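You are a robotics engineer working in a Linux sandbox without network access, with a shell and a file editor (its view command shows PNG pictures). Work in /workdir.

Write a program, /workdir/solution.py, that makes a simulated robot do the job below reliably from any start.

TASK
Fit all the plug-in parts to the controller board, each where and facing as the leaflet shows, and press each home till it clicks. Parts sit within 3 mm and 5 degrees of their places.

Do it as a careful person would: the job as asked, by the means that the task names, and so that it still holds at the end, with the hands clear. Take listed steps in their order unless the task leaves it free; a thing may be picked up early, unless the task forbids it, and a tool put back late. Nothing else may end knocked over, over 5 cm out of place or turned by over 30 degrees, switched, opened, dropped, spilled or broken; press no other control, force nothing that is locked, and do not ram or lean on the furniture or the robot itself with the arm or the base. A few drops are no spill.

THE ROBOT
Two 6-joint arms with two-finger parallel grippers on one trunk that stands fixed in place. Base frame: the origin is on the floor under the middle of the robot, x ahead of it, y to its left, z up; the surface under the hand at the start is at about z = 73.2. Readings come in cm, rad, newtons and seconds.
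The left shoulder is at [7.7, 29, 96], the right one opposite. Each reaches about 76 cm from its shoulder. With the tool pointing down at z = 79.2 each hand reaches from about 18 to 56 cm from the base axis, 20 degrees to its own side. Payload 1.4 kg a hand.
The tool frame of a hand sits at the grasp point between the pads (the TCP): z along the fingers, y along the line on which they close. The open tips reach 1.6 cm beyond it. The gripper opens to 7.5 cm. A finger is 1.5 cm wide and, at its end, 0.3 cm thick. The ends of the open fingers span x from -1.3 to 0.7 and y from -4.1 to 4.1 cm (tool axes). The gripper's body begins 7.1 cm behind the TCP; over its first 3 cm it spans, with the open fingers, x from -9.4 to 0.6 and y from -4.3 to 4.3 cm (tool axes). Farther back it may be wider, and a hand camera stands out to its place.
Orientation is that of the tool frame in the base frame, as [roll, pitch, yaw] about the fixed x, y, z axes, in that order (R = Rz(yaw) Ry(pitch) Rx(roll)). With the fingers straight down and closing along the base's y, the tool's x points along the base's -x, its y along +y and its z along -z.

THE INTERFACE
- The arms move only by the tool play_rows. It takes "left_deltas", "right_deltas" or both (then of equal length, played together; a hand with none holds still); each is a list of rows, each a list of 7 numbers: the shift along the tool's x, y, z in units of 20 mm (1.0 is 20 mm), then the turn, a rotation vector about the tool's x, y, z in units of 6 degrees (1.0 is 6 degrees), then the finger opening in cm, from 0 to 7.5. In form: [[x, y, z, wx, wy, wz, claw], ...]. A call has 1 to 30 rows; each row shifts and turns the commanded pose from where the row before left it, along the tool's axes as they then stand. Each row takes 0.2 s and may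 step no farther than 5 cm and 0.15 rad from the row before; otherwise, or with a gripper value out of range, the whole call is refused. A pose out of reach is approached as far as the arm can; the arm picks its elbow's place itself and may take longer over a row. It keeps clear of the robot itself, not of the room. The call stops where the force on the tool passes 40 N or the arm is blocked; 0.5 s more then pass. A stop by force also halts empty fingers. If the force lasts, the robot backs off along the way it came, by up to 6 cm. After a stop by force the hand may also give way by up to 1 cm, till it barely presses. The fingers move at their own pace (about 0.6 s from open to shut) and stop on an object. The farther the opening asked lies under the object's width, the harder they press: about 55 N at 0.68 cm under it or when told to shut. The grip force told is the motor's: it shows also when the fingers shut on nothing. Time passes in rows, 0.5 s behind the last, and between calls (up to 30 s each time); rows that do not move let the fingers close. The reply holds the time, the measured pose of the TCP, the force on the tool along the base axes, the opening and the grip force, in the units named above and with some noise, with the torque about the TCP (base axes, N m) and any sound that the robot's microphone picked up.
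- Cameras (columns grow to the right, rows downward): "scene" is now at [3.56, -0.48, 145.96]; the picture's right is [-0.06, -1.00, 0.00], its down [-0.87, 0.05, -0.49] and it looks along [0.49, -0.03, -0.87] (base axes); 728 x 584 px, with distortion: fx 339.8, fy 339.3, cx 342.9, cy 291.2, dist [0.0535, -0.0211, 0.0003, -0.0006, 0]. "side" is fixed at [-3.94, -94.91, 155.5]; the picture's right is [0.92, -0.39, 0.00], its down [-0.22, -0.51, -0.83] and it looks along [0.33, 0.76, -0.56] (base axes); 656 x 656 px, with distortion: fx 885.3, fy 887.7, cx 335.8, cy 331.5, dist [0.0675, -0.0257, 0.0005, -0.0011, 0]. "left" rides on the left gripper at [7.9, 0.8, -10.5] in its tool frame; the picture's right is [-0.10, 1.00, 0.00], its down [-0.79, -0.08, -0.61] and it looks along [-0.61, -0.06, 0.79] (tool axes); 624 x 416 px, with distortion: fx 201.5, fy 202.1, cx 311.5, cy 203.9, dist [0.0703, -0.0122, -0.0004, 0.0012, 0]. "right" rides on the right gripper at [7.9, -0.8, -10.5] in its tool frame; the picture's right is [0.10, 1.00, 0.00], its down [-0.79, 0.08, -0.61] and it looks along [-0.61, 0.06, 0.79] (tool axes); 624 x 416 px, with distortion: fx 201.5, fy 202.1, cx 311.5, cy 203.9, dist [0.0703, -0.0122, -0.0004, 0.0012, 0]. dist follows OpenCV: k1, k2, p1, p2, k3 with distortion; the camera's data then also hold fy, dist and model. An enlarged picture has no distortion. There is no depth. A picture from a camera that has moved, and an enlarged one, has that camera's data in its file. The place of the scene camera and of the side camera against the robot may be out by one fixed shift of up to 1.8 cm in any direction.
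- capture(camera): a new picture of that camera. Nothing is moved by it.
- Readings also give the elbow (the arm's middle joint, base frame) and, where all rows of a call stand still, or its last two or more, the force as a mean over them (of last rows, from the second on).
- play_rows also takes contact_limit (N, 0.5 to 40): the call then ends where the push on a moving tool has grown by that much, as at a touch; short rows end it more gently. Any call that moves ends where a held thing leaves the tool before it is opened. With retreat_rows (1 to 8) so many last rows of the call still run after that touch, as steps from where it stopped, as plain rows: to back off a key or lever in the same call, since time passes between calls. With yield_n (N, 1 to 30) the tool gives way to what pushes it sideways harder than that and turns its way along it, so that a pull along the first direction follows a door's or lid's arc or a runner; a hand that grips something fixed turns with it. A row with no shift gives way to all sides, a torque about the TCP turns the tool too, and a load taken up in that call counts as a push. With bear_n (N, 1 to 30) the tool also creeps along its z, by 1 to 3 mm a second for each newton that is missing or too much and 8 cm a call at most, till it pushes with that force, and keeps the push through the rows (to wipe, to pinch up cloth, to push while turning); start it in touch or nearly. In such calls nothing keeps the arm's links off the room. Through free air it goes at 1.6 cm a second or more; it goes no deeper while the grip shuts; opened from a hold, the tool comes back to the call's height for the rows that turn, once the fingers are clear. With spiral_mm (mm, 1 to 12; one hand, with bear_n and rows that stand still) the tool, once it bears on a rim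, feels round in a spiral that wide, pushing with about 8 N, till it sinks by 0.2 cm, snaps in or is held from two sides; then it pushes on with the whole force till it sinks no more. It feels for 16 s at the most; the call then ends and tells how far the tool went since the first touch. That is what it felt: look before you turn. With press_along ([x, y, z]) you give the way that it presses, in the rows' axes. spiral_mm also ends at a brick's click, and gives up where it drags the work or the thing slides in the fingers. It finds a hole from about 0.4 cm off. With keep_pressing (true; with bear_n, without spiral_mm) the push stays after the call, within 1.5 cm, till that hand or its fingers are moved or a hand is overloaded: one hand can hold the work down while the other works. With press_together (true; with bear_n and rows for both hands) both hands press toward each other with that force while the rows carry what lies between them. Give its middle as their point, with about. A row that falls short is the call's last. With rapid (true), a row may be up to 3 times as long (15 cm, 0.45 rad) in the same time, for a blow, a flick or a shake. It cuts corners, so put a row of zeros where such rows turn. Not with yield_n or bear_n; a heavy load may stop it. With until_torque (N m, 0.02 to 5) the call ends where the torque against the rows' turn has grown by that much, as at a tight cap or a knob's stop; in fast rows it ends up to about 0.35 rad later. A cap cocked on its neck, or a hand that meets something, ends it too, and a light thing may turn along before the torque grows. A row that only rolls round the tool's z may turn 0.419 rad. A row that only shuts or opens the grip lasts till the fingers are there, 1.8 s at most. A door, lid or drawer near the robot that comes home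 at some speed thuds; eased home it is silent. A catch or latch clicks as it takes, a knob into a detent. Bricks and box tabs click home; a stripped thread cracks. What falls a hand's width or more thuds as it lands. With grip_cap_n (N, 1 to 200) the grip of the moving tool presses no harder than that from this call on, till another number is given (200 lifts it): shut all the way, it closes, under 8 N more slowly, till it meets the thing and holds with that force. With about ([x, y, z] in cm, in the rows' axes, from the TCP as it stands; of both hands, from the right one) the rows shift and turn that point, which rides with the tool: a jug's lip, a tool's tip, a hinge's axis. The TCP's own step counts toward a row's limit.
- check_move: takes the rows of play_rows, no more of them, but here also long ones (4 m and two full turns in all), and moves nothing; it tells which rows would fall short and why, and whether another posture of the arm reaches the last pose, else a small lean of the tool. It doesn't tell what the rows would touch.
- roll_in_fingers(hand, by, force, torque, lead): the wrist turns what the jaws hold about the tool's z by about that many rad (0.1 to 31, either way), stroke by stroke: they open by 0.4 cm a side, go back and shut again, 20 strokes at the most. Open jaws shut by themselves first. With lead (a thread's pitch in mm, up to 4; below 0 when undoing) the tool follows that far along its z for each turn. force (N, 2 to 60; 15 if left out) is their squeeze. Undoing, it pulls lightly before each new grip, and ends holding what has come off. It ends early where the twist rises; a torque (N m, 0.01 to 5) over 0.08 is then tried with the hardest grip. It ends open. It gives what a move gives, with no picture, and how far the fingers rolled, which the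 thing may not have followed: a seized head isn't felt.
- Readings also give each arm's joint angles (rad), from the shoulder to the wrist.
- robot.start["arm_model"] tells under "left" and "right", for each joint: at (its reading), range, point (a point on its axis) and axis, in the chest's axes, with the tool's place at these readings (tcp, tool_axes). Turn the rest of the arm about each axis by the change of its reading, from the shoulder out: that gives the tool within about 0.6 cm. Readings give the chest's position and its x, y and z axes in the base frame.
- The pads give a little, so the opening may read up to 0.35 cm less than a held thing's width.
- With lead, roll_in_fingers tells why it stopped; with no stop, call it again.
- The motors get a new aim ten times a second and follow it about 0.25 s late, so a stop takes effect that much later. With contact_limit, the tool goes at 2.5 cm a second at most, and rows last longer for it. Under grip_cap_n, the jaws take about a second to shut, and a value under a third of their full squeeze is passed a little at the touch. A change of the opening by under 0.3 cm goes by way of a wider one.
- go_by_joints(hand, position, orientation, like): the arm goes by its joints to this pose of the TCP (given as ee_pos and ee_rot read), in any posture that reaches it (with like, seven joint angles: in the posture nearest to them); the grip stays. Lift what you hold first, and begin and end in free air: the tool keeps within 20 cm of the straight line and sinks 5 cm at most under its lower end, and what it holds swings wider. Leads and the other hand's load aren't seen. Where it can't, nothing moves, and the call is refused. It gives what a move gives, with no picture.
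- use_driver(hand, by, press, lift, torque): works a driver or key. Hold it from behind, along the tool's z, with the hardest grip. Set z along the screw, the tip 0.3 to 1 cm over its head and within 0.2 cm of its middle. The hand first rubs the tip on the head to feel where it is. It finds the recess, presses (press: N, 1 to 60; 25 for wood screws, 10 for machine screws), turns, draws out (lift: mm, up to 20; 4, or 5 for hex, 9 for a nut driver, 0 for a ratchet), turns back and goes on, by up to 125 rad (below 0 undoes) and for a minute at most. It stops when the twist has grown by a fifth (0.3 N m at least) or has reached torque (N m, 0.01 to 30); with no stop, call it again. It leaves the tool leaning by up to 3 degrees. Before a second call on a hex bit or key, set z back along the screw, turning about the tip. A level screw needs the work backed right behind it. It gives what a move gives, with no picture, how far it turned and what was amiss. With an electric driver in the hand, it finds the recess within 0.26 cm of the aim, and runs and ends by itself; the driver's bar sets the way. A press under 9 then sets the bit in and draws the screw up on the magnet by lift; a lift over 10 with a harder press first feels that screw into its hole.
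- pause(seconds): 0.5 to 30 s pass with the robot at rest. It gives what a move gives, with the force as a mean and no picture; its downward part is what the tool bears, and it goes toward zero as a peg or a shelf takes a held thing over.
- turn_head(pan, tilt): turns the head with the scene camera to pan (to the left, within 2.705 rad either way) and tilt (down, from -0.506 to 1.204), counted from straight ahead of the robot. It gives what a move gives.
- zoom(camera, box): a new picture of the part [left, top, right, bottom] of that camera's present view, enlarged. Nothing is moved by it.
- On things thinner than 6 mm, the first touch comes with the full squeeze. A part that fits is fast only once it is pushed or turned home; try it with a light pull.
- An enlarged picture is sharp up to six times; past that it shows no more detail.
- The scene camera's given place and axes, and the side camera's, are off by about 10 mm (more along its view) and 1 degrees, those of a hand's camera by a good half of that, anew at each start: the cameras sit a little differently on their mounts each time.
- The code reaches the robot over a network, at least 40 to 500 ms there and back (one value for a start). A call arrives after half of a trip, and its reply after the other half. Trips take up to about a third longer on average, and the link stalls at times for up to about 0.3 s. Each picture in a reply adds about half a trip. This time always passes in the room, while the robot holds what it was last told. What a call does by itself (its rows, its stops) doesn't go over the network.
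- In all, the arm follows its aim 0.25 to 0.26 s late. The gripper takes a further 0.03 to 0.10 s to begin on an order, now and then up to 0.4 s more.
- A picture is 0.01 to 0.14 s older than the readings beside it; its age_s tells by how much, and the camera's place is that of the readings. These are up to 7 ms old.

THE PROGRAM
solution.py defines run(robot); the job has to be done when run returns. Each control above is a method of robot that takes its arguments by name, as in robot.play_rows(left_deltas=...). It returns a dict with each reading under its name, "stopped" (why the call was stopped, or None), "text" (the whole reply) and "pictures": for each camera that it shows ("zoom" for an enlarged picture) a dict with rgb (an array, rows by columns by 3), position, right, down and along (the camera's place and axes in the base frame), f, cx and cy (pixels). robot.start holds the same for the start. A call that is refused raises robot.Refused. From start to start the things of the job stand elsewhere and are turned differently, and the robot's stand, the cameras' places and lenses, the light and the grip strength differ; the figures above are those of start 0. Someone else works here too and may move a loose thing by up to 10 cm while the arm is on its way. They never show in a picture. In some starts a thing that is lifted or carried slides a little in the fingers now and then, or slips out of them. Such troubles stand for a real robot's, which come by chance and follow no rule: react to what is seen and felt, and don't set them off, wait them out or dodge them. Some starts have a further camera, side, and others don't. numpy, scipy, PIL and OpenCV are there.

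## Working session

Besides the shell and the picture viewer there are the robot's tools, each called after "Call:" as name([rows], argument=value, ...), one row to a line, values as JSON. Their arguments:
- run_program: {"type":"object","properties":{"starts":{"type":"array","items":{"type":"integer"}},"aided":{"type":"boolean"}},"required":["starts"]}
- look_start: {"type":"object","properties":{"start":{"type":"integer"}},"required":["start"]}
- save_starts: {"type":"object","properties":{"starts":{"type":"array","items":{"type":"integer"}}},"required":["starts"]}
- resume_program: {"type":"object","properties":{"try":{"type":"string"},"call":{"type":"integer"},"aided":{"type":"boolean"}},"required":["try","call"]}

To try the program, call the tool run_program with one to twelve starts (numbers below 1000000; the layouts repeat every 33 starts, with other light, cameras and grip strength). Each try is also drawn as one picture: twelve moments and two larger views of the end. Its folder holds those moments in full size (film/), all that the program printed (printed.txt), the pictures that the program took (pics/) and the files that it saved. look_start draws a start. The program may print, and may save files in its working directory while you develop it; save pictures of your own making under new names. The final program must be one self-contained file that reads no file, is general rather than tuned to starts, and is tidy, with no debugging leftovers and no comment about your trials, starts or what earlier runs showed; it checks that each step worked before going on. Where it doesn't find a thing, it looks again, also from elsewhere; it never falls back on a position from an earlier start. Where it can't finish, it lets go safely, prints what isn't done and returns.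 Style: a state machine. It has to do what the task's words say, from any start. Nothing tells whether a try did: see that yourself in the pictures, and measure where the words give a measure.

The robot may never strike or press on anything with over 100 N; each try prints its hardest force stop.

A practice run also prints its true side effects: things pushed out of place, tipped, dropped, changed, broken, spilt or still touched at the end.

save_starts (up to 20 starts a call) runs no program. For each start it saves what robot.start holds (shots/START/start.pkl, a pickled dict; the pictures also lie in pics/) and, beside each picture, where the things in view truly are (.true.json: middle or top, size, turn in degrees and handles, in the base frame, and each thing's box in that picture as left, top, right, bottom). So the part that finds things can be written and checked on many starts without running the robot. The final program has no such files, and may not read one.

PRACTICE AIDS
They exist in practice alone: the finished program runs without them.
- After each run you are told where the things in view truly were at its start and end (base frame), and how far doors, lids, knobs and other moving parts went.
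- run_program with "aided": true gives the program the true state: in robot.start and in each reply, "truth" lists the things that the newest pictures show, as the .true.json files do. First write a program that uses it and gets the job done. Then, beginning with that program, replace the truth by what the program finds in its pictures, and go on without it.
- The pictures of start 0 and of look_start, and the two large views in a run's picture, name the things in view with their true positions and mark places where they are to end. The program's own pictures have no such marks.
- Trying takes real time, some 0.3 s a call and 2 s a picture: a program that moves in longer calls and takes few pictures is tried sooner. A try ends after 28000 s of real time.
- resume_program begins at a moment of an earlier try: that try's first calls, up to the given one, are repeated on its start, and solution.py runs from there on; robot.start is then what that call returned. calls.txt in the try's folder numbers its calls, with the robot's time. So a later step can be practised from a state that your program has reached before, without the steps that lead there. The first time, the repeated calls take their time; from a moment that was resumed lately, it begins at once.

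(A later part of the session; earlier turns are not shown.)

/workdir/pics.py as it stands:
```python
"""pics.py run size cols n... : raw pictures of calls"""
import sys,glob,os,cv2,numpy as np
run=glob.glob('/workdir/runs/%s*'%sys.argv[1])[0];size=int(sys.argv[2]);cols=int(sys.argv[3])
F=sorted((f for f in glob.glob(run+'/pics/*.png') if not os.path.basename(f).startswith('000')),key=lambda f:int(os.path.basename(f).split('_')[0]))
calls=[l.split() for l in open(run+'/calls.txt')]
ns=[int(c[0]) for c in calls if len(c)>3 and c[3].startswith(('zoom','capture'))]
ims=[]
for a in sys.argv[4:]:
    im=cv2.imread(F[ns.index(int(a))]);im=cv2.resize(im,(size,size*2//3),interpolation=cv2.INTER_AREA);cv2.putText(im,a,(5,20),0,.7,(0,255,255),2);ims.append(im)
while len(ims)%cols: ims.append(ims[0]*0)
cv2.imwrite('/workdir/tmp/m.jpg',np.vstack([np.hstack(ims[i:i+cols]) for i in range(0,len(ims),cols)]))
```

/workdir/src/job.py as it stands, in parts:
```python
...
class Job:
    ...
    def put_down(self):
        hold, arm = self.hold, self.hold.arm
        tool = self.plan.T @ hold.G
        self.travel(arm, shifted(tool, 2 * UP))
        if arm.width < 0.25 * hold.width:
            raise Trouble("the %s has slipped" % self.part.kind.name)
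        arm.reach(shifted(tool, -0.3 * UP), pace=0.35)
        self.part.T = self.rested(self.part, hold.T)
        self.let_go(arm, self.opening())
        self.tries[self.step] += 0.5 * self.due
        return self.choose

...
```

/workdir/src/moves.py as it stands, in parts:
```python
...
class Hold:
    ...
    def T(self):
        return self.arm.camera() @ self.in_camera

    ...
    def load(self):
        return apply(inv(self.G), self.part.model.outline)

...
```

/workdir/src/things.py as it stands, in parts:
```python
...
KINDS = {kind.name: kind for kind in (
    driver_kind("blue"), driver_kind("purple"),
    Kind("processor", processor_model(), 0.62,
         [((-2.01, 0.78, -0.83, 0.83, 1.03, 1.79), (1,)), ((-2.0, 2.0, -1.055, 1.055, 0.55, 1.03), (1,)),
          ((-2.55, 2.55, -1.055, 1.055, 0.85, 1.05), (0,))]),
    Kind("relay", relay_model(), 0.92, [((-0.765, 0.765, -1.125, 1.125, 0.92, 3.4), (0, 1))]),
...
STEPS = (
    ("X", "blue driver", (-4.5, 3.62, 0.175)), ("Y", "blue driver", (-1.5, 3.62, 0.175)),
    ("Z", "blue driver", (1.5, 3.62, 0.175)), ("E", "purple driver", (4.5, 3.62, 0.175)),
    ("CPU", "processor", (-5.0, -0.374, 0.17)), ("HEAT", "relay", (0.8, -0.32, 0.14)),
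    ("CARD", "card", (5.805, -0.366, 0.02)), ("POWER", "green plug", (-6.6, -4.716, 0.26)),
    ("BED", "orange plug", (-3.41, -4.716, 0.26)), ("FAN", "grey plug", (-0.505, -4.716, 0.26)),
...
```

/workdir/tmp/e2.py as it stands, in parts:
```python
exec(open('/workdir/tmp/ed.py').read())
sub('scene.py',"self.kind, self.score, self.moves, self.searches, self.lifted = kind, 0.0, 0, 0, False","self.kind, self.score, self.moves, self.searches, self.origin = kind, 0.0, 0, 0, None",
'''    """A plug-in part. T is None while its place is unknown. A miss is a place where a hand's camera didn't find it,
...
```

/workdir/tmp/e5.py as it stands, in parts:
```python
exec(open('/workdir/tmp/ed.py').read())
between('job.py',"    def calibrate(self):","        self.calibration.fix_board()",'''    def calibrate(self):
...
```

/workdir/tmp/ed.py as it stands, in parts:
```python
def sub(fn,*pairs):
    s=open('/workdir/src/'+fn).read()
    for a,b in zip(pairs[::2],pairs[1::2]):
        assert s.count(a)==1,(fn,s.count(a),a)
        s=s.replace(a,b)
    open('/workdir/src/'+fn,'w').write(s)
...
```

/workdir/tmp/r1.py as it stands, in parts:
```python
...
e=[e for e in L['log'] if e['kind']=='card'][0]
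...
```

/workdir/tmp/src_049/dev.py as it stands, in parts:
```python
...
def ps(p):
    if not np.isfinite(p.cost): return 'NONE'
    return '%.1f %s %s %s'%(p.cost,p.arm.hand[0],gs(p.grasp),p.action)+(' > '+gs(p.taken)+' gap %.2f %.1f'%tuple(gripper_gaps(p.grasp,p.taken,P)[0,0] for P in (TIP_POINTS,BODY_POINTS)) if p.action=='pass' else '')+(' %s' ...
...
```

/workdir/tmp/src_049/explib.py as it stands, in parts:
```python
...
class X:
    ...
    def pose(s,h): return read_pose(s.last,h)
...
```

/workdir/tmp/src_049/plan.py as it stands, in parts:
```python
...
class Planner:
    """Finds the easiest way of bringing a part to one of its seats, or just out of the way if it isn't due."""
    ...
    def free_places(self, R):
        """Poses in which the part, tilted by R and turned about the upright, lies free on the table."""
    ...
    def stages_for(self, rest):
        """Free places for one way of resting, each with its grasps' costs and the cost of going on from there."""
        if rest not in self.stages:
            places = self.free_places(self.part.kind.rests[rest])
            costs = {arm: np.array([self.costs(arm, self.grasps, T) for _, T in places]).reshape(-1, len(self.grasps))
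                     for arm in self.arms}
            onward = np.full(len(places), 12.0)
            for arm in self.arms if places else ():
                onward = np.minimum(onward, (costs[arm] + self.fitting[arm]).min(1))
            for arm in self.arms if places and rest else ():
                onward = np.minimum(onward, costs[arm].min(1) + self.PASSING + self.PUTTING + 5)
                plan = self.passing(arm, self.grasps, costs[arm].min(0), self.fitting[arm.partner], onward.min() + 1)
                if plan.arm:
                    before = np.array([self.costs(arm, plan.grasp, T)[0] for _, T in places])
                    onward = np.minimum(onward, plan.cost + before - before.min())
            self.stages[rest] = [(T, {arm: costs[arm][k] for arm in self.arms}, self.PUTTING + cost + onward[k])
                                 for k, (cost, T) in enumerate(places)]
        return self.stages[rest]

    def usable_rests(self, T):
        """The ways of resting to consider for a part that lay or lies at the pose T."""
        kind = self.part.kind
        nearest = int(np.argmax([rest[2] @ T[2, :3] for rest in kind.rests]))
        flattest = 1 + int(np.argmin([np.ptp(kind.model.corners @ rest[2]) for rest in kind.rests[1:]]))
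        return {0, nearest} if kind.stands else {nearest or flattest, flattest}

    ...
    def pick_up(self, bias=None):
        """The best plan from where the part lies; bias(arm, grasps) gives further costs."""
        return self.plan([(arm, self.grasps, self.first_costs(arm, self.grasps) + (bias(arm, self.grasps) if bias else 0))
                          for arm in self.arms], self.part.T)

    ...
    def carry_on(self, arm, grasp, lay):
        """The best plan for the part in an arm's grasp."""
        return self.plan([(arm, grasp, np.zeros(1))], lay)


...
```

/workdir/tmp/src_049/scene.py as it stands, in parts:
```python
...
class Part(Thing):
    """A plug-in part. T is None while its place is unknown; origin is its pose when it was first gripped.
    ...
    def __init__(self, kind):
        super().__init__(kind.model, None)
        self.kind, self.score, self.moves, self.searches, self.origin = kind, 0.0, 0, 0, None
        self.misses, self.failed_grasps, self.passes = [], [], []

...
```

```bash
cd /workdir; cp -r src tmp/src_050; cat > tmp/e60.py <<'E'
exec(open('/workdir/tmp/ed.py').read())
sub('plan.py','''np.argmin([np.ptp(kind.model.corners @ rest[2]) for rest in kind.rests[1:]])''','''np.argmin([np.ptp(kind.model.corners @ rest[2]).round(2) for rest in kind.rests[1:]])''')
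sub('plan.py','''        """Free places for one way of resting, each with its grasps' costs and the cost of going on from there."""
        if rest not in self.stages:
            places = self.free_places(self.part.kind.rests[rest])''','''        """Free places for one way of resting, each with its grasps' costs and the cost of going on from there.
        The more often a part has been put down without getting on, the less is hoped from doing so again."""
        if rest not in self.stages:
            places, doubt = self.free_places(self.part.kind.rests[rest]), 1.5 * max(self.part.puts - 1, 0)''')
sub('plan.py','np.full(len(places), 12.0)','np.full(len(places), 12.0 + doubt)')
sub('plan.py','self.PASSING + self.PUTTING + 5)','self.PASSING + self.PUTTING + 5 + doubt)')
sub('plan.py','self.PUTTING + cost + onward[k])','self.PUTTING + doubt / 3 + cost + onward[k])')
sub('scene.py','''        self.kind, self.score, self.moves, self.searches, self.origin = kind, 0.0, 0, 0, None
''','''        self.kind, self.score, self.origin = kind, 0.0, None
        self.moves = self.puts = self.searches = 0
''')
sub('job.py','''        self.tries[self.step] += 0.5 * self.due
''','''        self.part.puts += self.due
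        self.tries[self.step] += 0.5 * self.due
''')
E
python tmp/e60.py; cat > tmp/r3.py <<'E'
exec(open('tmp/r1.py').read().split('for dx')[0])
for n,k in KINDS.items(): print(n,1+int(np.argmin([np.ptp(k.model.corners@r[2]) for r in k.rests[1:]])),1+int(np.argmin([np.ptp(k.model.corners@r[2]).round(2) for r in k.rests[1:]])),end='; ')
seat=b.board.T@pose(None,STEPS[6][2]);p=Part(KINDS['card']);p.T=e['T']
P=Planner(arms,b,p,others,[seat],True);print('\nfoam:',dev.ps(P.pick_up()))
Rm=np.array([(-1,0,0),(0,0,-1),(0,-1,0)],float).T
p.T=pose(Rm,np.array([38.5,-11,b.table+.102])-Rm@p.model.centre);p.puts=1
for i in range(5):
    P=Planner(arms,b,p,others,[seat],True);pl=P.pick_up();nx=P.carry_on(pl.arm,pl.grasp,p.T);print('   flat:',dev.ps(pl),'| next',dev.ps(nx))
    if nx.action!='put': break
    p.T=nx.T;p.puts+=1
E
python tmp/r3.py; awk '$4=="zoom"||$4=="capture"{printf "%s(%d) ",$1,$2}' runs/050_start201/calls.txt | tr ' ' '\n' | tail -n 190 | head -62 | tr '\n' ' '
```

```text
[ 52.63 -10.09  75.11] 73.04566605844767
blue driver 1 1; purple driver 1 1; processor 1 1; relay 1 1; card 2 1; green plug 1 1; orange plug 1 1; grey plug 1 1; red fuse 1 1; green fuse 1 1; bridge 1 1; 
foam: 21.8 l x+15- tip[0.0, -0.33, 1.99] pass > x-90- tip[0.0, -0.11, 0.76] gap 0.68 3.6 [41. -1. 85.]
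   flat: 15.9 r x+90+ tip[0.0, 0.11, 1.71] put [39. -9. 73.] | next 14.8 r x+90+ tip[0.0, 0.11, 1.71] put [39. -9. 73.]
   flat: 16.7 r x+90+ tip[0.0, 0.11, 1.71] put [40.  4. 73.] | next 15.7 r x+90+ tip[0.0, 0.11, 1.71] put [40.  4. 73.]
   flat: 11.2 l x+90+ tip[0.0, 0.11, 0.76] pass > y+0+ tip[-0.11, 0.0, 2.2] gap 0.83 4.7 [42.  1. 85.] | next 10.0 l x+90+ tip[0.0, 0.11, 0.76] pass > y+0+ tip[-0.11, 0.0, 2.2] gap 0.83 4.7 [42.  1. 85.]
769(1433) 770(1434) 771(1435) 772(1435) 773(1436) 774(1436) 776(1444) 778(1448) 780(1453) 782(1459) 784(1464) 786(1468) 788(1474) 790(1478) 792(1483) 795(1495) 797(1500) 799(1506) 801(1511) 803(1515) 805(1520) 808(1525) 809(1526) 810(1527) 811(1527) 812(1528) 813(1528) 814(1529) 815(1530) 817(1538) 819(1545) 821(1551) 823(1556) 825(1562) 827(1567) 829(1578) 831(1582) 833(1588) 836(1598) 838(1603) 840(1607) 842(1614) 844(1618) 846(1625) 849(1631) 850(1632) 851(1632) 852(1633) 853(1633) 854(1634) 855(1635) 856(1635) 858(1644) 860(1647) 862(1652) 864(1657) 866(1665) 868(1669) 870(1674) 872(1679) 874(1687) 877(1697) 
```

```bash
cd /workdir; awk '$4=="zoom"||$4=="capture"{printf "%s(%d) ",$1,$2}' runs/050_start201/calls.txt | tr ' ' '\n' | tail -n 232 | head -44 | tr '\n' ' '
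```

```text
548(1050) 556(1064) 558(1071) 568(1084) 575(1093) 581(1102) 591(1115) 599(1125) 607(1137) 610(1151) 621(1167) 625(1173) 627(1179) 630(1186) 635(1193) 644(1209) 646(1215) 656(1229) 663(1238) 672(1251) 674(1256) 686(1272) 690(1278) 692(1284) 695(1291) 697(1294) 705(1309) 707(1315) 717(1328) 725(1340) 728(1356) 734(1372) 736(1378) 744(1394) 747(1398) 748(1399) 751(1401) 752(1402) 755(1405) 758(1414) 767(1432) 768(1433) 769(1433) 770(1434) 
```

```bash
cd /workdir; python pics.py 050_start201 500 3 728 734 736 744 747 748 752 755 758; sed -n '725,768p' runs/050_start201/calls.txt | tr '\n' ';'
```

```text
725 1340.8 s zoom;726 1351.1 s play_rows;727 1356.3 s play_rows;728 1356.7 s zoom;729 1363.9 s check_move;730 1365.8 s play_rows;731 1367.7 s play_rows;732 1369.5 s play_rows;733 1371.6 s play_rows;734 1372.0 s zoom;735 1378.4 s play_rows;736 1378.8 s zoom;737 1379.4 s check_move;738 1386.5 s play_rows;739 1387.7 s go_by_joints;740 1389.8 s play_rows;741 1390.9 s go_by_joints;742 1393.0 s play_rows;743 1394.2 s go_by_joints;744 1394.6 s zoom;745 1395.3 s check_move;746 1397.8 s play_rows;747 1398.2 s zoom;748 1399.0 s zoom;749 1399.7 s check_move;750 1401.4 s play_rows;751 1401.8 s zoom;752 1402.3 s zoom;753 1402.9 s check_move;754 1404.7 s play_rows;755 1405.1 s zoom;756 1411.8 s play_rows;757 1414.0 s play_rows;758 1414.4 s zoom;759 1416.8 s play_rows;760 1421.1 s play_rows;761 1422.6 s play_rows;762 1424.7 s play_rows;763 1428.9 s play_rows;764 1430.0 s go_by_joints;765 1431.1 s go_by_joints;766 1432.5 s turn_head;767 1432.8 s zoom;768 1433.4 s zoom;
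```

View /workdir/tmp/m.jpg

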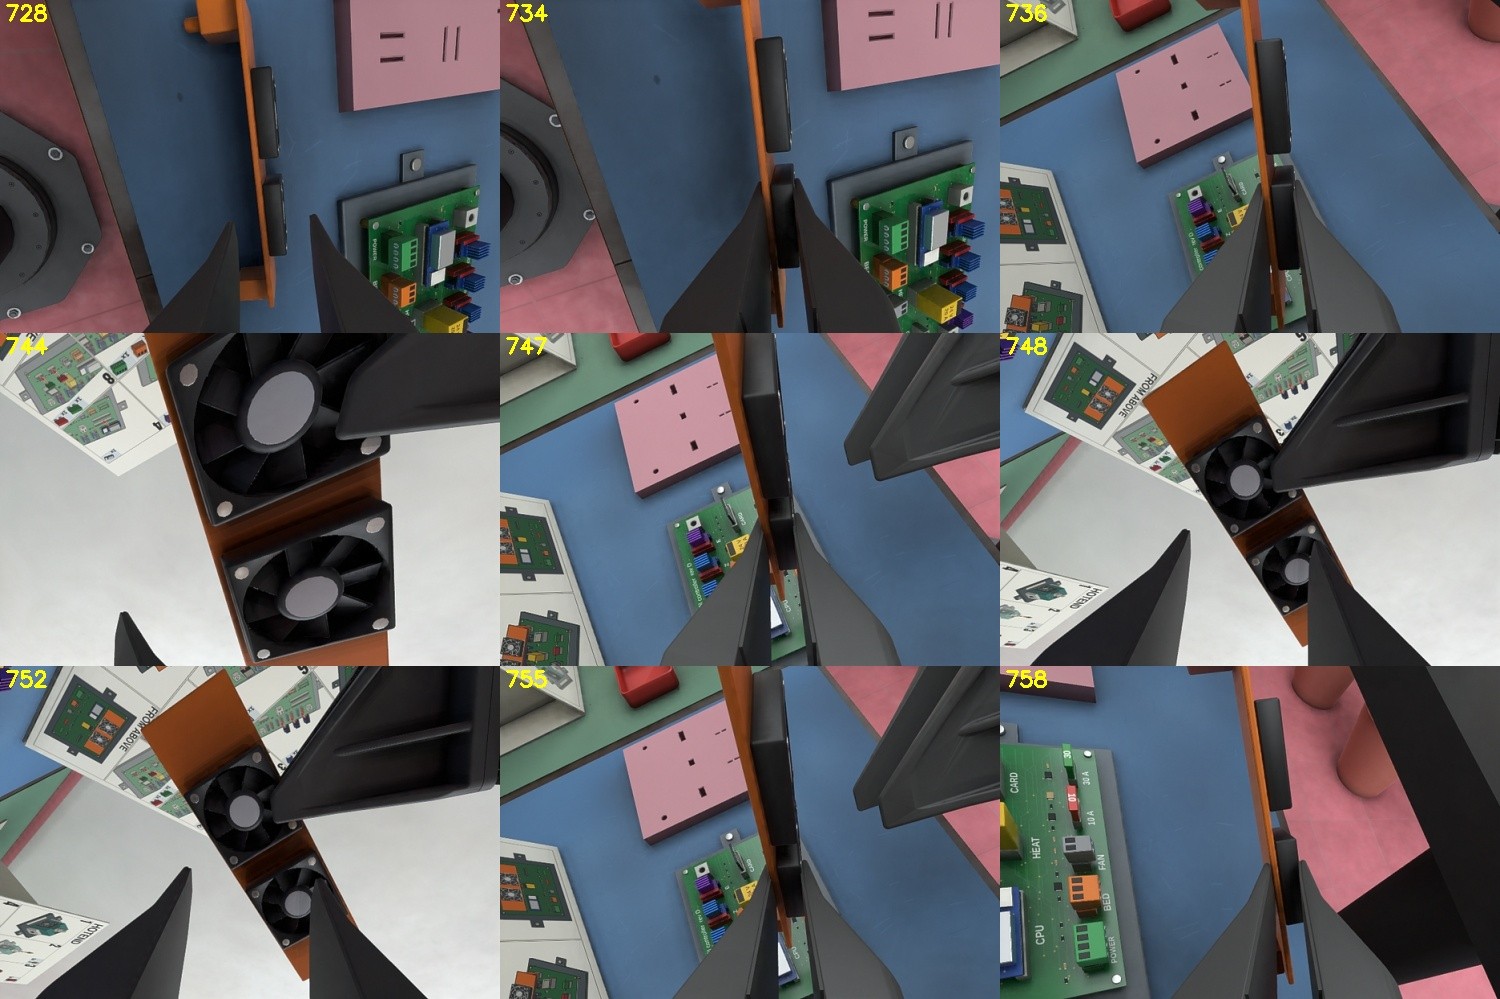

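```bash
cd /workdir; cat > tmp/r4.py <<'E'
import sys,glob,os,json,numpy as np
np.set_printoptions(precision=2,suppress=True)
run='/workdir/runs/050_start201'
F=sorted((f for f in glob.glob(run+'/pics/*.png') if not os.path.basename(f).startswith('000')),key=lambda f:int(os.path.basename(f).split('_')[0]))
calls=[l.split() for l in open(run+'/calls.txt')]
ns=[int(c[0]) for c in calls if len(c)>3 and c[3].startswith(('zoom','capture'))]
for n in (728,734,736,744,747,748,751,752,755,758):
    j=json.load(open(F[ns.index(n)][:-4]+'.json'));p,a,d=map(np.array,(j['position'],j['along'],j['down']))
    print(n,p,a,d,'f %.0f c %.0f %.0f'%(j['f'],j['cx'],j['cy']),'~TCP',p+13.1*a)
E
python tmp/r4.py; ls runs/050_start201/film | head -20; cat src/moves.py
```

```text
728 [24.48  9.81 92.22] [ 0.39 -0.44 -0.81] [-0.32 -0.89  0.33] f 415 c 338 330 ~TCP [29.53  4.02 81.61]
734 [26.58 10.73 91.97] [ 0.39 -0.44 -0.81] [-0.32 -0.89  0.33] f 412 c 347 282 ~TCP [31.67  4.95 81.37]
736 [ 41.45   8.23 104.6 ] [ 0.1  -0.47 -0.88] [ 0.46  0.8  -0.38] f 412 c 347 284 ~TCP [42.7   2.09 93.1 ]
744 [33.24  1.86 86.36] [ 0.52 -0.73  0.45] [-0.77 -0.16  0.62] f 424 c 83 405 ~TCP [40.05 -7.65 92.27]
747 [ 41.62   8.3  104.35] [ 0.09 -0.47 -0.88] [ 0.45  0.81 -0.38] f 412 c 347 284 ~TCP [42.82  2.17 92.83]
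748 [28.79  6.66 86.3 ] [ 0.75 -0.52  0.41] [-0.64 -0.42  0.64] f 414 c 327 316 ~TCP [38.63 -0.14 91.63]
751 [ 41.65   8.32 104.36] [ 0.09 -0.47 -0.88] [ 0.45  0.81 -0.38] f 413 c 355 302 ~TCP [42.86  2.19 92.85]
752 [28.94  6.59 86.64] [ 0.75 -0.53  0.41] [-0.65 -0.42  0.64] f 415 c 329 322 ~TCP [38.71 -0.31 91.98]
755 [ 41.65   8.33 104.37] [ 0.09 -0.47 -0.88] [ 0.45  0.81 -0.38] f 413 c 356 302 ~TCP [42.87  2.19 92.86]
758 [38.89  6.28 98.25] [-0.39 -0.31 -0.87] [ 0.17  0.9  -0.4 ] f 413 c 355 302 ~TCP [33.82  2.21 86.88]
00_0s.png
01_60s.png
02_141s.png
03_260s.png
04_358s.png
05_557s.png
06_764s.png
07_1103s.png
08_1291s.png
09_1598s.png
10_1873s.png
11_2262s.png
from plan import *

# ---------------------------------------------------------------- moves and looks that the job's states share

PARK = np.array([-0.8, -0.1, 1.75, 1.25, 0.0, 0.0])
TRAVEL_HEIGHT = 9.0
UP = np.array([0.0, 0.0, 1.0])
ALL_POINTS = np.vstack([TIP_POINTS[::4], BODY_POINTS])


class Trouble(Exception):
    """A step has not worked; the job lets go and looks afresh."""


def back(T, distance):
    return T @ pose(None, (0, 0, -distance))


def alike(tools, tool):
    """Which of some tool poses a hand reaches from another one by a small move."""
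    return ((tools[:, :3, :3] * tool[:3, :3]).sum((1, 2)) > 2.6) & (np.linalg.norm(tools[:, :3, 3] - tool[:3, 3], axis=1) < 4.5)


def within_limits(arm, q):
    return np.clip(q, JOINT_LOW + arm.errors[OFFSET] + 0.03, JOINT_HIGH + arm.errors[OFFSET] - 0.03)


def room_along(arm, relief, path, load):
    """The least room that a gripper and its load (points in tool axes) have along a way through joint angles."""
    angles = np.vstack([np.linspace(a, b, int(np.abs(b - a).max() / 0.05) + 2) for a, b in zip(path, path[1:])])
    tools, points = forward(arm.hand, angles), np.vstack([ALL_POINTS, np.pad(load, ((0, 0), (0, 1)))]).astype(np.float32)
    x, y, z = placed_points(inv(arm.partner.tool) @ tools, arm.claw, points)
    beside = np.abs(y) - arm.partner.width / 2
    gaps = [hull.gap(x, y, z) for hull in BODY_HULLS] + [hull.gap(x, beside, z) for hull in FINGER_HULLS[1]]
    return min(clearance(relief, tools, arm.claw, points, 1.0).min(), np.min(gaps), arm.body_room(angles).min())


def way_to(arm, relief, table, goal, load):
    """Joint angles on a way to a tool pose, over the things on the table and round the other gripper."""
    def above(T, height):
        rise = max(table + height - T[2, 3], 0)
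        return within_limits(arm, arm.solve(shifted(T, UP * rise), 0.45 if rise else LEAST_BEND))

    start, end, ways = arm.joints, within_limits(arm, arm.solve(goal)), []
    for cost, height in enumerate((0, TRAVEL_HEIGHT, TRAVEL_HEIGHT + 4, TRAVEL_HEIGHT + 9)):
        a, b = above(arm.tool, height), above(goal, height)
        ways.append((cost, [a, b]))
        for extra, detour in enumerate(((0, -0.25, 0.1), (-0.25, -0.25, 0.2), (-0.5, -0.5, 0.3))):
            ways.append((cost + extra + 1.5, [a, (a + b) / 2 + (*detour, 0, 0, 0), b]))
    enough = min(2.5, *(room_along(arm, relief, [q, q], load) - 0.2 for q in (start, end)))
    best = -np.inf, None
    for _, way in sorted(ways, key=lambda w: w[0]):
        path = [start] + [q for q in way if min(np.abs(q - start).max(), np.abs(q - end).max()) > 0.02] + [end]
        room = room_along(arm, relief, path, load) - enough
        if np.abs(end - start).max() > 0.3:
            first, last = (a + (b - a) * min(1, 0.12 / np.abs(b - a).max()) for a, b in ((start, path[1]), (end, path[-2])))
            room = min(room, room_along(arm, relief, [first, *path[1:-1], last], load) - min(enough + 1.0, 2.5))
        best = max(best, (room, path), key=lambda found: found[0])
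        if room >= 0:
            break
    return best[1][1:]


def travel(arm, relief, table, goal, load=np.zeros((0, 3)), **options):
    """Go to a tool pose in free air; go on if the robot ends the move early for want of reach."""
    for _ in range(3):
        path = way_to(arm, relief, table, goal, load)
        arm.move(path, **options)
        if arm.reply["stopped"]:
            return
        if arm.strained and options.get("rest", 1):
            arm.jump(arm.stance.read + arm.lag.mean(0))
        elif np.abs(arm.joints - path[-1]).max() < 0.12:
            return


def views_of(arm, relief, point, distance):
    """Tool poses from which a hand's camera has a point before it: the easiest one, then with joints as unlike as may be."""
    views = []
    for yaw, lean, side in itertools.product(np.radians(np.arange(-150, 151, 30)), (-0.35, 0, 0.35), (-0.35, 0, 0.35)):
        R = rz(yaw) @ ry(math.pi - lean) @ rx(side)
        T = pose(R, point - R @ apply(arm.mount, (0, 0, distance)) + R[:, 0] * 4)
        q = arm.solve(T)
        room = min(clearance(relief, T[None], 7.5, ALL_POINTS, 4.0)[0], arm.body_room(q))
        if joint_margin(q) > 0.15 and room > 0.18 * distance:
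            views.append((T, q))
    chosen = []
    while views and len(chosen) < 7:
        merits = [min((np.linalg.norm((q - p) * (1, 1, 1, 1, 1, 0.5)) for _, p in chosen), default=joint_margin(q) - 0.2 * abs(q[5]))
                  for _, q in views]
        chosen.append(views.pop(int(np.argmax(merits))))
    return [T for T, _ in chosen]


def at_height(camera, T, point, height, share=1.0):
    """The pose T moved along the camera's line of sight so that its point comes (a share of the way) to a height;
    less far along a flat line, where the height tells little of the distance."""
    place = apply(T, point)
    sight = unit(place - camera[:3, 3])
    return shifted(T, share * sight * (place[2] - height) * -sight[2] / max(-sight[2], 0.5) ** 2)


def zoom_for(model, distance):
    return float(np.clip(0.8 * distance / (model.radius + 2.0), 2.0, 4.5))


def levelled(kind, T):
    """The pose T turned about the part's middle toward the nearest way of resting."""
    up = max((rest[2] for rest in kind.rests), key=lambda up: up @ T[2, :3])
    return turned(T, np.cross(T[:3, :3] @ up, UP), apply(T, kind.model.centre))


def locate(arm, part, bench, others):
    """A part's pose as a hand's camera sees it near its expected place; None if it isn't there."""
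    def rating(sighting):
        return sighting.score + 0.08 * (angle_between(sighting.T, levelled(part.kind, sighting.T)) < 0.06)

    distance = np.linalg.norm(part.middle - arm.camera()[:3, 3])
    picture = arm.look(part.middle, zoom_for(part.model, distance))
    camera, model, known = arm.camera(), part.model, bench.things + others
    V = inv(camera)
    starts = [camera @ best_shift(model, picture, V @ T, 1.2 * picture.f / distance) for T in (part.T, levelled(part.kind, part.T))]
    search = Search(part.kind, picture, camera, picture.project(apply(V @ starts[0], model.centre)), bench, known)
    kept = max(search.polish(starts[0], False), search.polish(starts[1], True), key=rating)
    axes = kept.T[:3, 2::-1].T[:1 + (part.kind.drab and part.kind.thin)]
    found = [kept] + [search.polish(turned(kept.T, math.pi * axis, apply(kept.T, model.centre)), False) for axis in axes]
    kept.score += 0.04
    if max(s.score for s in found) < 1.25 - 0.3 * part.kind.drab or max(s.edges for s in found) < 0.72:
        sweep = Sweep(picture, camera, bench, others, distance)
        for pixel in [picture.project(apply(V, part.middle))] + list(sweep.pixels(part, False))[:2]:
            search = Search(part.kind, picture, camera, pixel, bench, known)
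            fresh = search.best(part.handled)
            for sighting in (fresh, search.polish(fresh.T, False)):
                sighting.score -= 0.06 + 0.03 * np.linalg.norm(apply(sighting.T, model.centre) - part.middle)
                found.append(sighting)
    best = max(found, key=rating)
    part.score = rating(best)
    return best.T if part.score > 0.78 else None


def colour_lead(picture, model, C, other):
    """By how much area (cm2) a picture's colours agree better with a model at the pose C than at another one."""
    corners = picture.project(np.vstack([apply(C, model.outline), apply(other, model.outline)]))
    uv = grid(corners.min(0), corners.max(0), 0.05 * picture.f / C[2, 3])
    rays, rgb = picture.rays(uv).reshape(-1, 3), picture.sample(uv).reshape(-1, 3)
    depths, boxes, _ = np.stack([model.cast(C, rays), model.cast(other, rays)], 1)
    materials = model.material[boxes.astype(int)]
    k = np.flatnonzero((boxes >= 0).all(0) & (materials[0] != materials[1]) & picture.inside(uv).ravel())
    k = k[~picture.hidden(rays[k] * depths.max(0)[k, None])]
    return 0.05 ** 2 * (likeness(colour_misfit(rgb[k], materials[:, k])).sum(1) @ (1, -1))


def turned_round(kind, picture, C):
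    """A part's fit when turned half round its upright, if the picture speaks for that rather than for the pose C."""
    def fitted(T):
        return fit(kind.model, [(picture, np.eye(4))], T, (5, 3, 2, 2), (T, information(0.03, 0.2)))

    edge_on = kind.thin and abs(unit(apply(C, kind.model.centre)) @ C[:3, 1]) < 0.3
    if kind.reversible or edge_on:
        return None
    kept = fitted(C)
    pivots = {spans[0] + spans[1] for spans, _ in kind.grips}
    other = max((fitted(kept.T @ pose(rz(math.pi), (x, 0, 0))) for x in pivots), key=lambda got: got.support)
    lead = ((kept.support - 0.35) * kept.count - (other.support - 0.35) * other.count) / max(kept.count, other.count, 1)
    if not kind.drab:
        lead += 0.25 * np.clip(colour_lead(picture, kind.model, kept.T, other.T), -1, 1)
    return other if lead < -0.08 and other.support > 0.4 else None


class Hold:
    """A part in an arm's fingers, with its pose C as fitted in that hand's camera.

    A picture tells the part's distance poorly. belief weighs the errors that it may have, by how the part touched down."""

    ERRORS = np.linspace(-0.8, 0.8, 81)
    UNTOUCHED = 1 / (1 + ((ERRORS + 0.05) / 0.2) ** 2) ** 1.5
    # Turns (tool axes) and shifts along the line of sight: between pads that stay as they are, and in a new grip.
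    SLIPS = [((0, angle, 0), 0) for angle in (0, -0.1, 0.1, -0.22, 0.22, -0.4, 0.4, -0.6, 0.6)]
    NEW_GRIPS = (SLIPS[:1] + [((0, 0, 0), farther) for farther in (0.4, -0.4, 0.8)] + SLIPS[1:] +
                 [(angle * np.eye(3)[k], 0) for angle in (-0.08, 0.08, -0.18, 0.18) for k in (2, 0)])

    def __init__(self, arm, part, grasp, T):
        """T is where the part was as the fingers closed; they square it up and bring it to their middle."""
        self.arm, self.part, self.grasp, self.lay = arm, part, grasp, part.T
        P = inv(arm.tool) @ T
        contact = apply(P, grasp.contact[0])
        across = P[:3, :3] @ grasp.G[0, :3, 1]
        P = shifted(turned(P, np.cross(across, (0, 1, 0)), contact), (0, -contact[1], 0))
        self.C = self.anchor = inv(arm.camera_on_tool()) @ P
        self.width, self.support, self.belief, self.centred, self.strokes = arm.width, None, self.UNTOUCHED, None, 0

    @property
    def sight_line(self):
        return unit(apply(self.C, self.part.model.centre))

    @property
    def error(self):
        return self.ERRORS[self.belief.argmax()]

    @property
    def in_camera(self):
        return shifted(self.C, self.sight_line * self.error)

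    @property
    def T(self):
        return self.arm.camera() @ self.in_camera

    @property
    def G(self):
        """The tool's pose in the part's frame."""
        return inv(self.arm.camera_on_tool() @ self.in_camera)

    @property
    def present_grasp(self):
        """The grasp as it has turned out; it counts as poorer if the part has turned in the fingers."""
        G, meant, known = self.G, self.grasp, grasps_of(self.part.kind)
        nearest = np.argmax((known.G[:, :3, :3] * G[:3, :3]).sum((1, 2)))
        cost = meant.cost + 2 * max(angle_between(G, meant.G[0]) - 0.2, 0)
        return Grasps(G[None], meant.contact, meant.width, cost, known.family[[nearest]])

    @property
    def load(self):
        return apply(inv(self.G), self.part.model.outline)

    def touches(self, rim):
        """Take in that the pins, aimed at a socket's mouth, stand in it, on its rim, or have passed the rim on their way down.
        Gives the chance of the mouth."""
        kind, V = self.part.kind, inv(rim) @ self.arm.camera()
        misses = apply(V @ self.C, kind.feet) - kind.feet + self.ERRORS[:, None, None] * (V[:3, :3] @ self.sight_line)
        sunk, aside = -misses[..., 2].min(1), np.abs(misses[..., :2]).max((1, 2))
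        self.centred = 1 / (1 + (aside / 0.115) ** 6)
        on_rim = 1 / (1 + (sunk / 0.07) ** 2) ** 1.5
        entered = np.maximum(1 / (1 + ((sunk - kind.give) / 0.12) ** 4), 0.5 * (sunk > -0.04) * (sunk < kind.give))
        beside, ends = 0.1 * (aside > 0.25), misses.mean(1)
        fall = ends[self.belief.argmax()]
        if fall[2] < -0.3 - kind.give:
            passed = ends[:, :2] - np.outer(ends[:, 2], fall[:2] / fall[2])
            beside = 0.3 * (1 - 1 / (1 + (np.linalg.norm(passed, axis=1) / 0.3) ** 4)) * ((passed * ends[:, :2]).sum(1) > 0)
        self.weigh(self.centred * entered + (1 - self.centred) * (on_rim + beside * (sunk > 0)))
        return self.centred @ self.belief / self.belief.sum()

    def weigh(self, likelihood):
        belief = self.belief * (likelihood + 0.02)
        self.belief = 0.97 * belief / belief.max() + 0.03 * self.UNTOUCHED

    def firmness(self, turn, shift):
        """The information that the pads give: they let the part turn and slide only in their own plane."""
        R, wobble = np.kron(np.eye(2), self.arm.camera_on_tool()[:3, :3]), 0.015 + 0.004 * self.part.model.radius
        return R.T @ information((wobble, turn, wobble), (shift, 0.08, shift)) @ R

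    def see(self, picture):
        """Follow the part in a picture of its hand's camera. False if it isn't in the fingers."""
        def lead(got):
            gain = (got.support * got.count - stay.support * stay.count) / max(got.count, stay.count, 1)
            angle = angle_between(got.T, stay.T)
            return min(gain, got.support - stay.support) - (0.04 + 0.25 * angle if new_grip else 0.12 + 0.15 * angle)

        model, new_grip = self.part.model, self.support is None or abs(self.arm.width - self.width) > 0.04
        best = stay = fit(model, [(picture, np.eye(4))], self.C, (7, 4, 3, 2, 2), (self.anchor, self.firmness(0.03, 0.15)))
        if self.support is None or stay.support < 0.85 * self.support:
            for got in self.slipped(picture, self.NEW_GRIPS if new_grip else self.SLIPS):
                if lead(got) > max(lead(best), 0):
                    best, self.anchor, self.belief = got, got.T, self.UNTOUCHED
                if best.support > 0.8:
                    break
            if self.support is None:
                self.anchor = best.T
            other = turned_round(self.part.kind, picture, best.T)
            if other is not None:
                F, grasp = inv(other.T) @ best.T, self.grasp
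                self.grasp = Grasps(F @ grasp.G, apply(F, grasp.contact), grasp.width, grasp.cost, grasp.family)
                best, self.anchor, self.belief, self.lay = other, other.T, self.UNTOUCHED, self.lay @ inv(F)
            self.support = best.support
        self.C = best.T
        picture.blockers.append((model, self.C))
        held, self.width = self.arm.holds(self.width), self.arm.width
        return held and best.support > 0.33

    def slipped(self, picture, slips):
        """The part's fits to a picture from some ways in which it may have slipped."""
        model, views, tool = self.part.model, [(picture, np.eye(4))], inv(self.arm.camera_on_tool())[:3, :3]
        contact, wide = apply(self.C, self.grasp.contact[0]), np.clip(0.008 * model.radius * picture.f, 7, 22)
        for turn, farther in slips:
            start = shifted(turned(self.C, tool @ turn, contact), farther * self.sight_line)
            if model.radius < 4:
                start = best_shift(model, picture, start, 0.05 * picture.f)
                start = shifted(start, -tool[:, 1] * (tool[:, 1] @ (apply(start, self.grasp.contact[0]) - contact)) * 0.5)
            yield fit(model, views, start, (wide, 0.6 * wide, 0.4 * wide, 3, 2, 2), (start, self.firmness(0.08, 0.25)))


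def way_apart(giver, taker):
    """A direction in which the robot lets the giver's opened fingers draw off from the taker's; None if there is none."""
    across = giver.tool[:3, 1]
    for share in (0, 0.6, 1.2):
        way = share * taker.tool[:3, 2] - giver.tool[:3, 2]
        way = unit(way - across * (across @ way))
        if giver.allows([giver.solve(shifted(giver.tool, distance * way)) for distance in (0.5, 1.5, 3.0, BACK_OFF)]):
            return way
    return None


def passed_in(picture, C, hold, reach):
    """The fitted pose of a part that the other hand holds, within reach of the pose C in this picture."""
    model, fingers = hold.part.model, picture.blockers
    picture.blockers = fingers + gripper_hulls(C @ hold.G, hold.arm.width)
    C = best_shift(model, picture, C, reach * picture.f / 17)
    picture.blockers = fingers + gripper_hulls(C @ hold.G, hold.arm.width)
    return fit(model, [(picture, np.eye(4))], C, (7, 4, 3, 2, 2), (C, information(0.02, 0.25)))


def board_in(model, picture, C, place, reach):
    """The board's fitted pose in a hand's picture. It is turned as in C, with its point place likely within reach of there."""
    fits = []
    for radius in np.array([reach, 1.5]) * picture.f / apply(C, place)[2]:
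        start = shifted(C, apply(best_shift(model, picture, C, radius), place) - apply(C, place))
        fits.append(fit(model, [(picture, np.eye(4))], start, (6, 4, 2.5, 2), (start, information(0.005, 0.25))))
        if fits[-1].support > 0.5:
            break
    return max(fits, key=lambda got: got.support)


def land(arm, carried, rim, span):
    """Bring a pose that rides on the tool over the pose rim with the wrist, then lower it with the shoulder alone
    and press lightly. A turn about the upright counts by span. Gives the joint angles at the touch."""
    def outlook():
        T = arm.tool @ carried
        J, axes = point_jacobian(arm.hand, arm.joints, T[:3, 3]), arm_chain(arm.hand, arm.joints)[2]
        J = np.vstack([J, span * axes[:, 2]])
        off = np.append(T[:3, 3] - rim[:3, 3], span * rotvec(T @ inv(rim))[2])
        fall = J[:, 1] / J[2, 1]
        return (off - fall * off[2])[[0, 1, 3]], (J - np.outer(fall, J[2]))[[0, 1, 3]], off[2] / J[2, 1], J[2, 1]

    def wanted():
        miss, slide = outlook()[:2]
        change = np.zeros(6)
        change[3:] = np.linalg.solve(slide[:, 3:], -miss)
        return np.where(np.abs(change) * np.linalg.norm(slide, axis=0) > 0.045, change, 0)

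    arm.creep(wanted, 6)
    height, rate = outlook()[2:]
    q = arm.joints - height * np.eye(6)[1]
    aims = np.tile(arm.stance.read + np.clip(arm.aim - arm.stance.read, *(0.6 * arm.lag)), (4, 1))
    aims[:, 1] = arm.motor_angles(q)[1] + arm.lead(q, np.ones(6))[1] + np.linspace(height, -0.5 / rate, 5)[1:]
    arm.play(aims)
    arm.push(q, (arm.tool @ carried)[:3, 3], -7 * UP)
    return q
```

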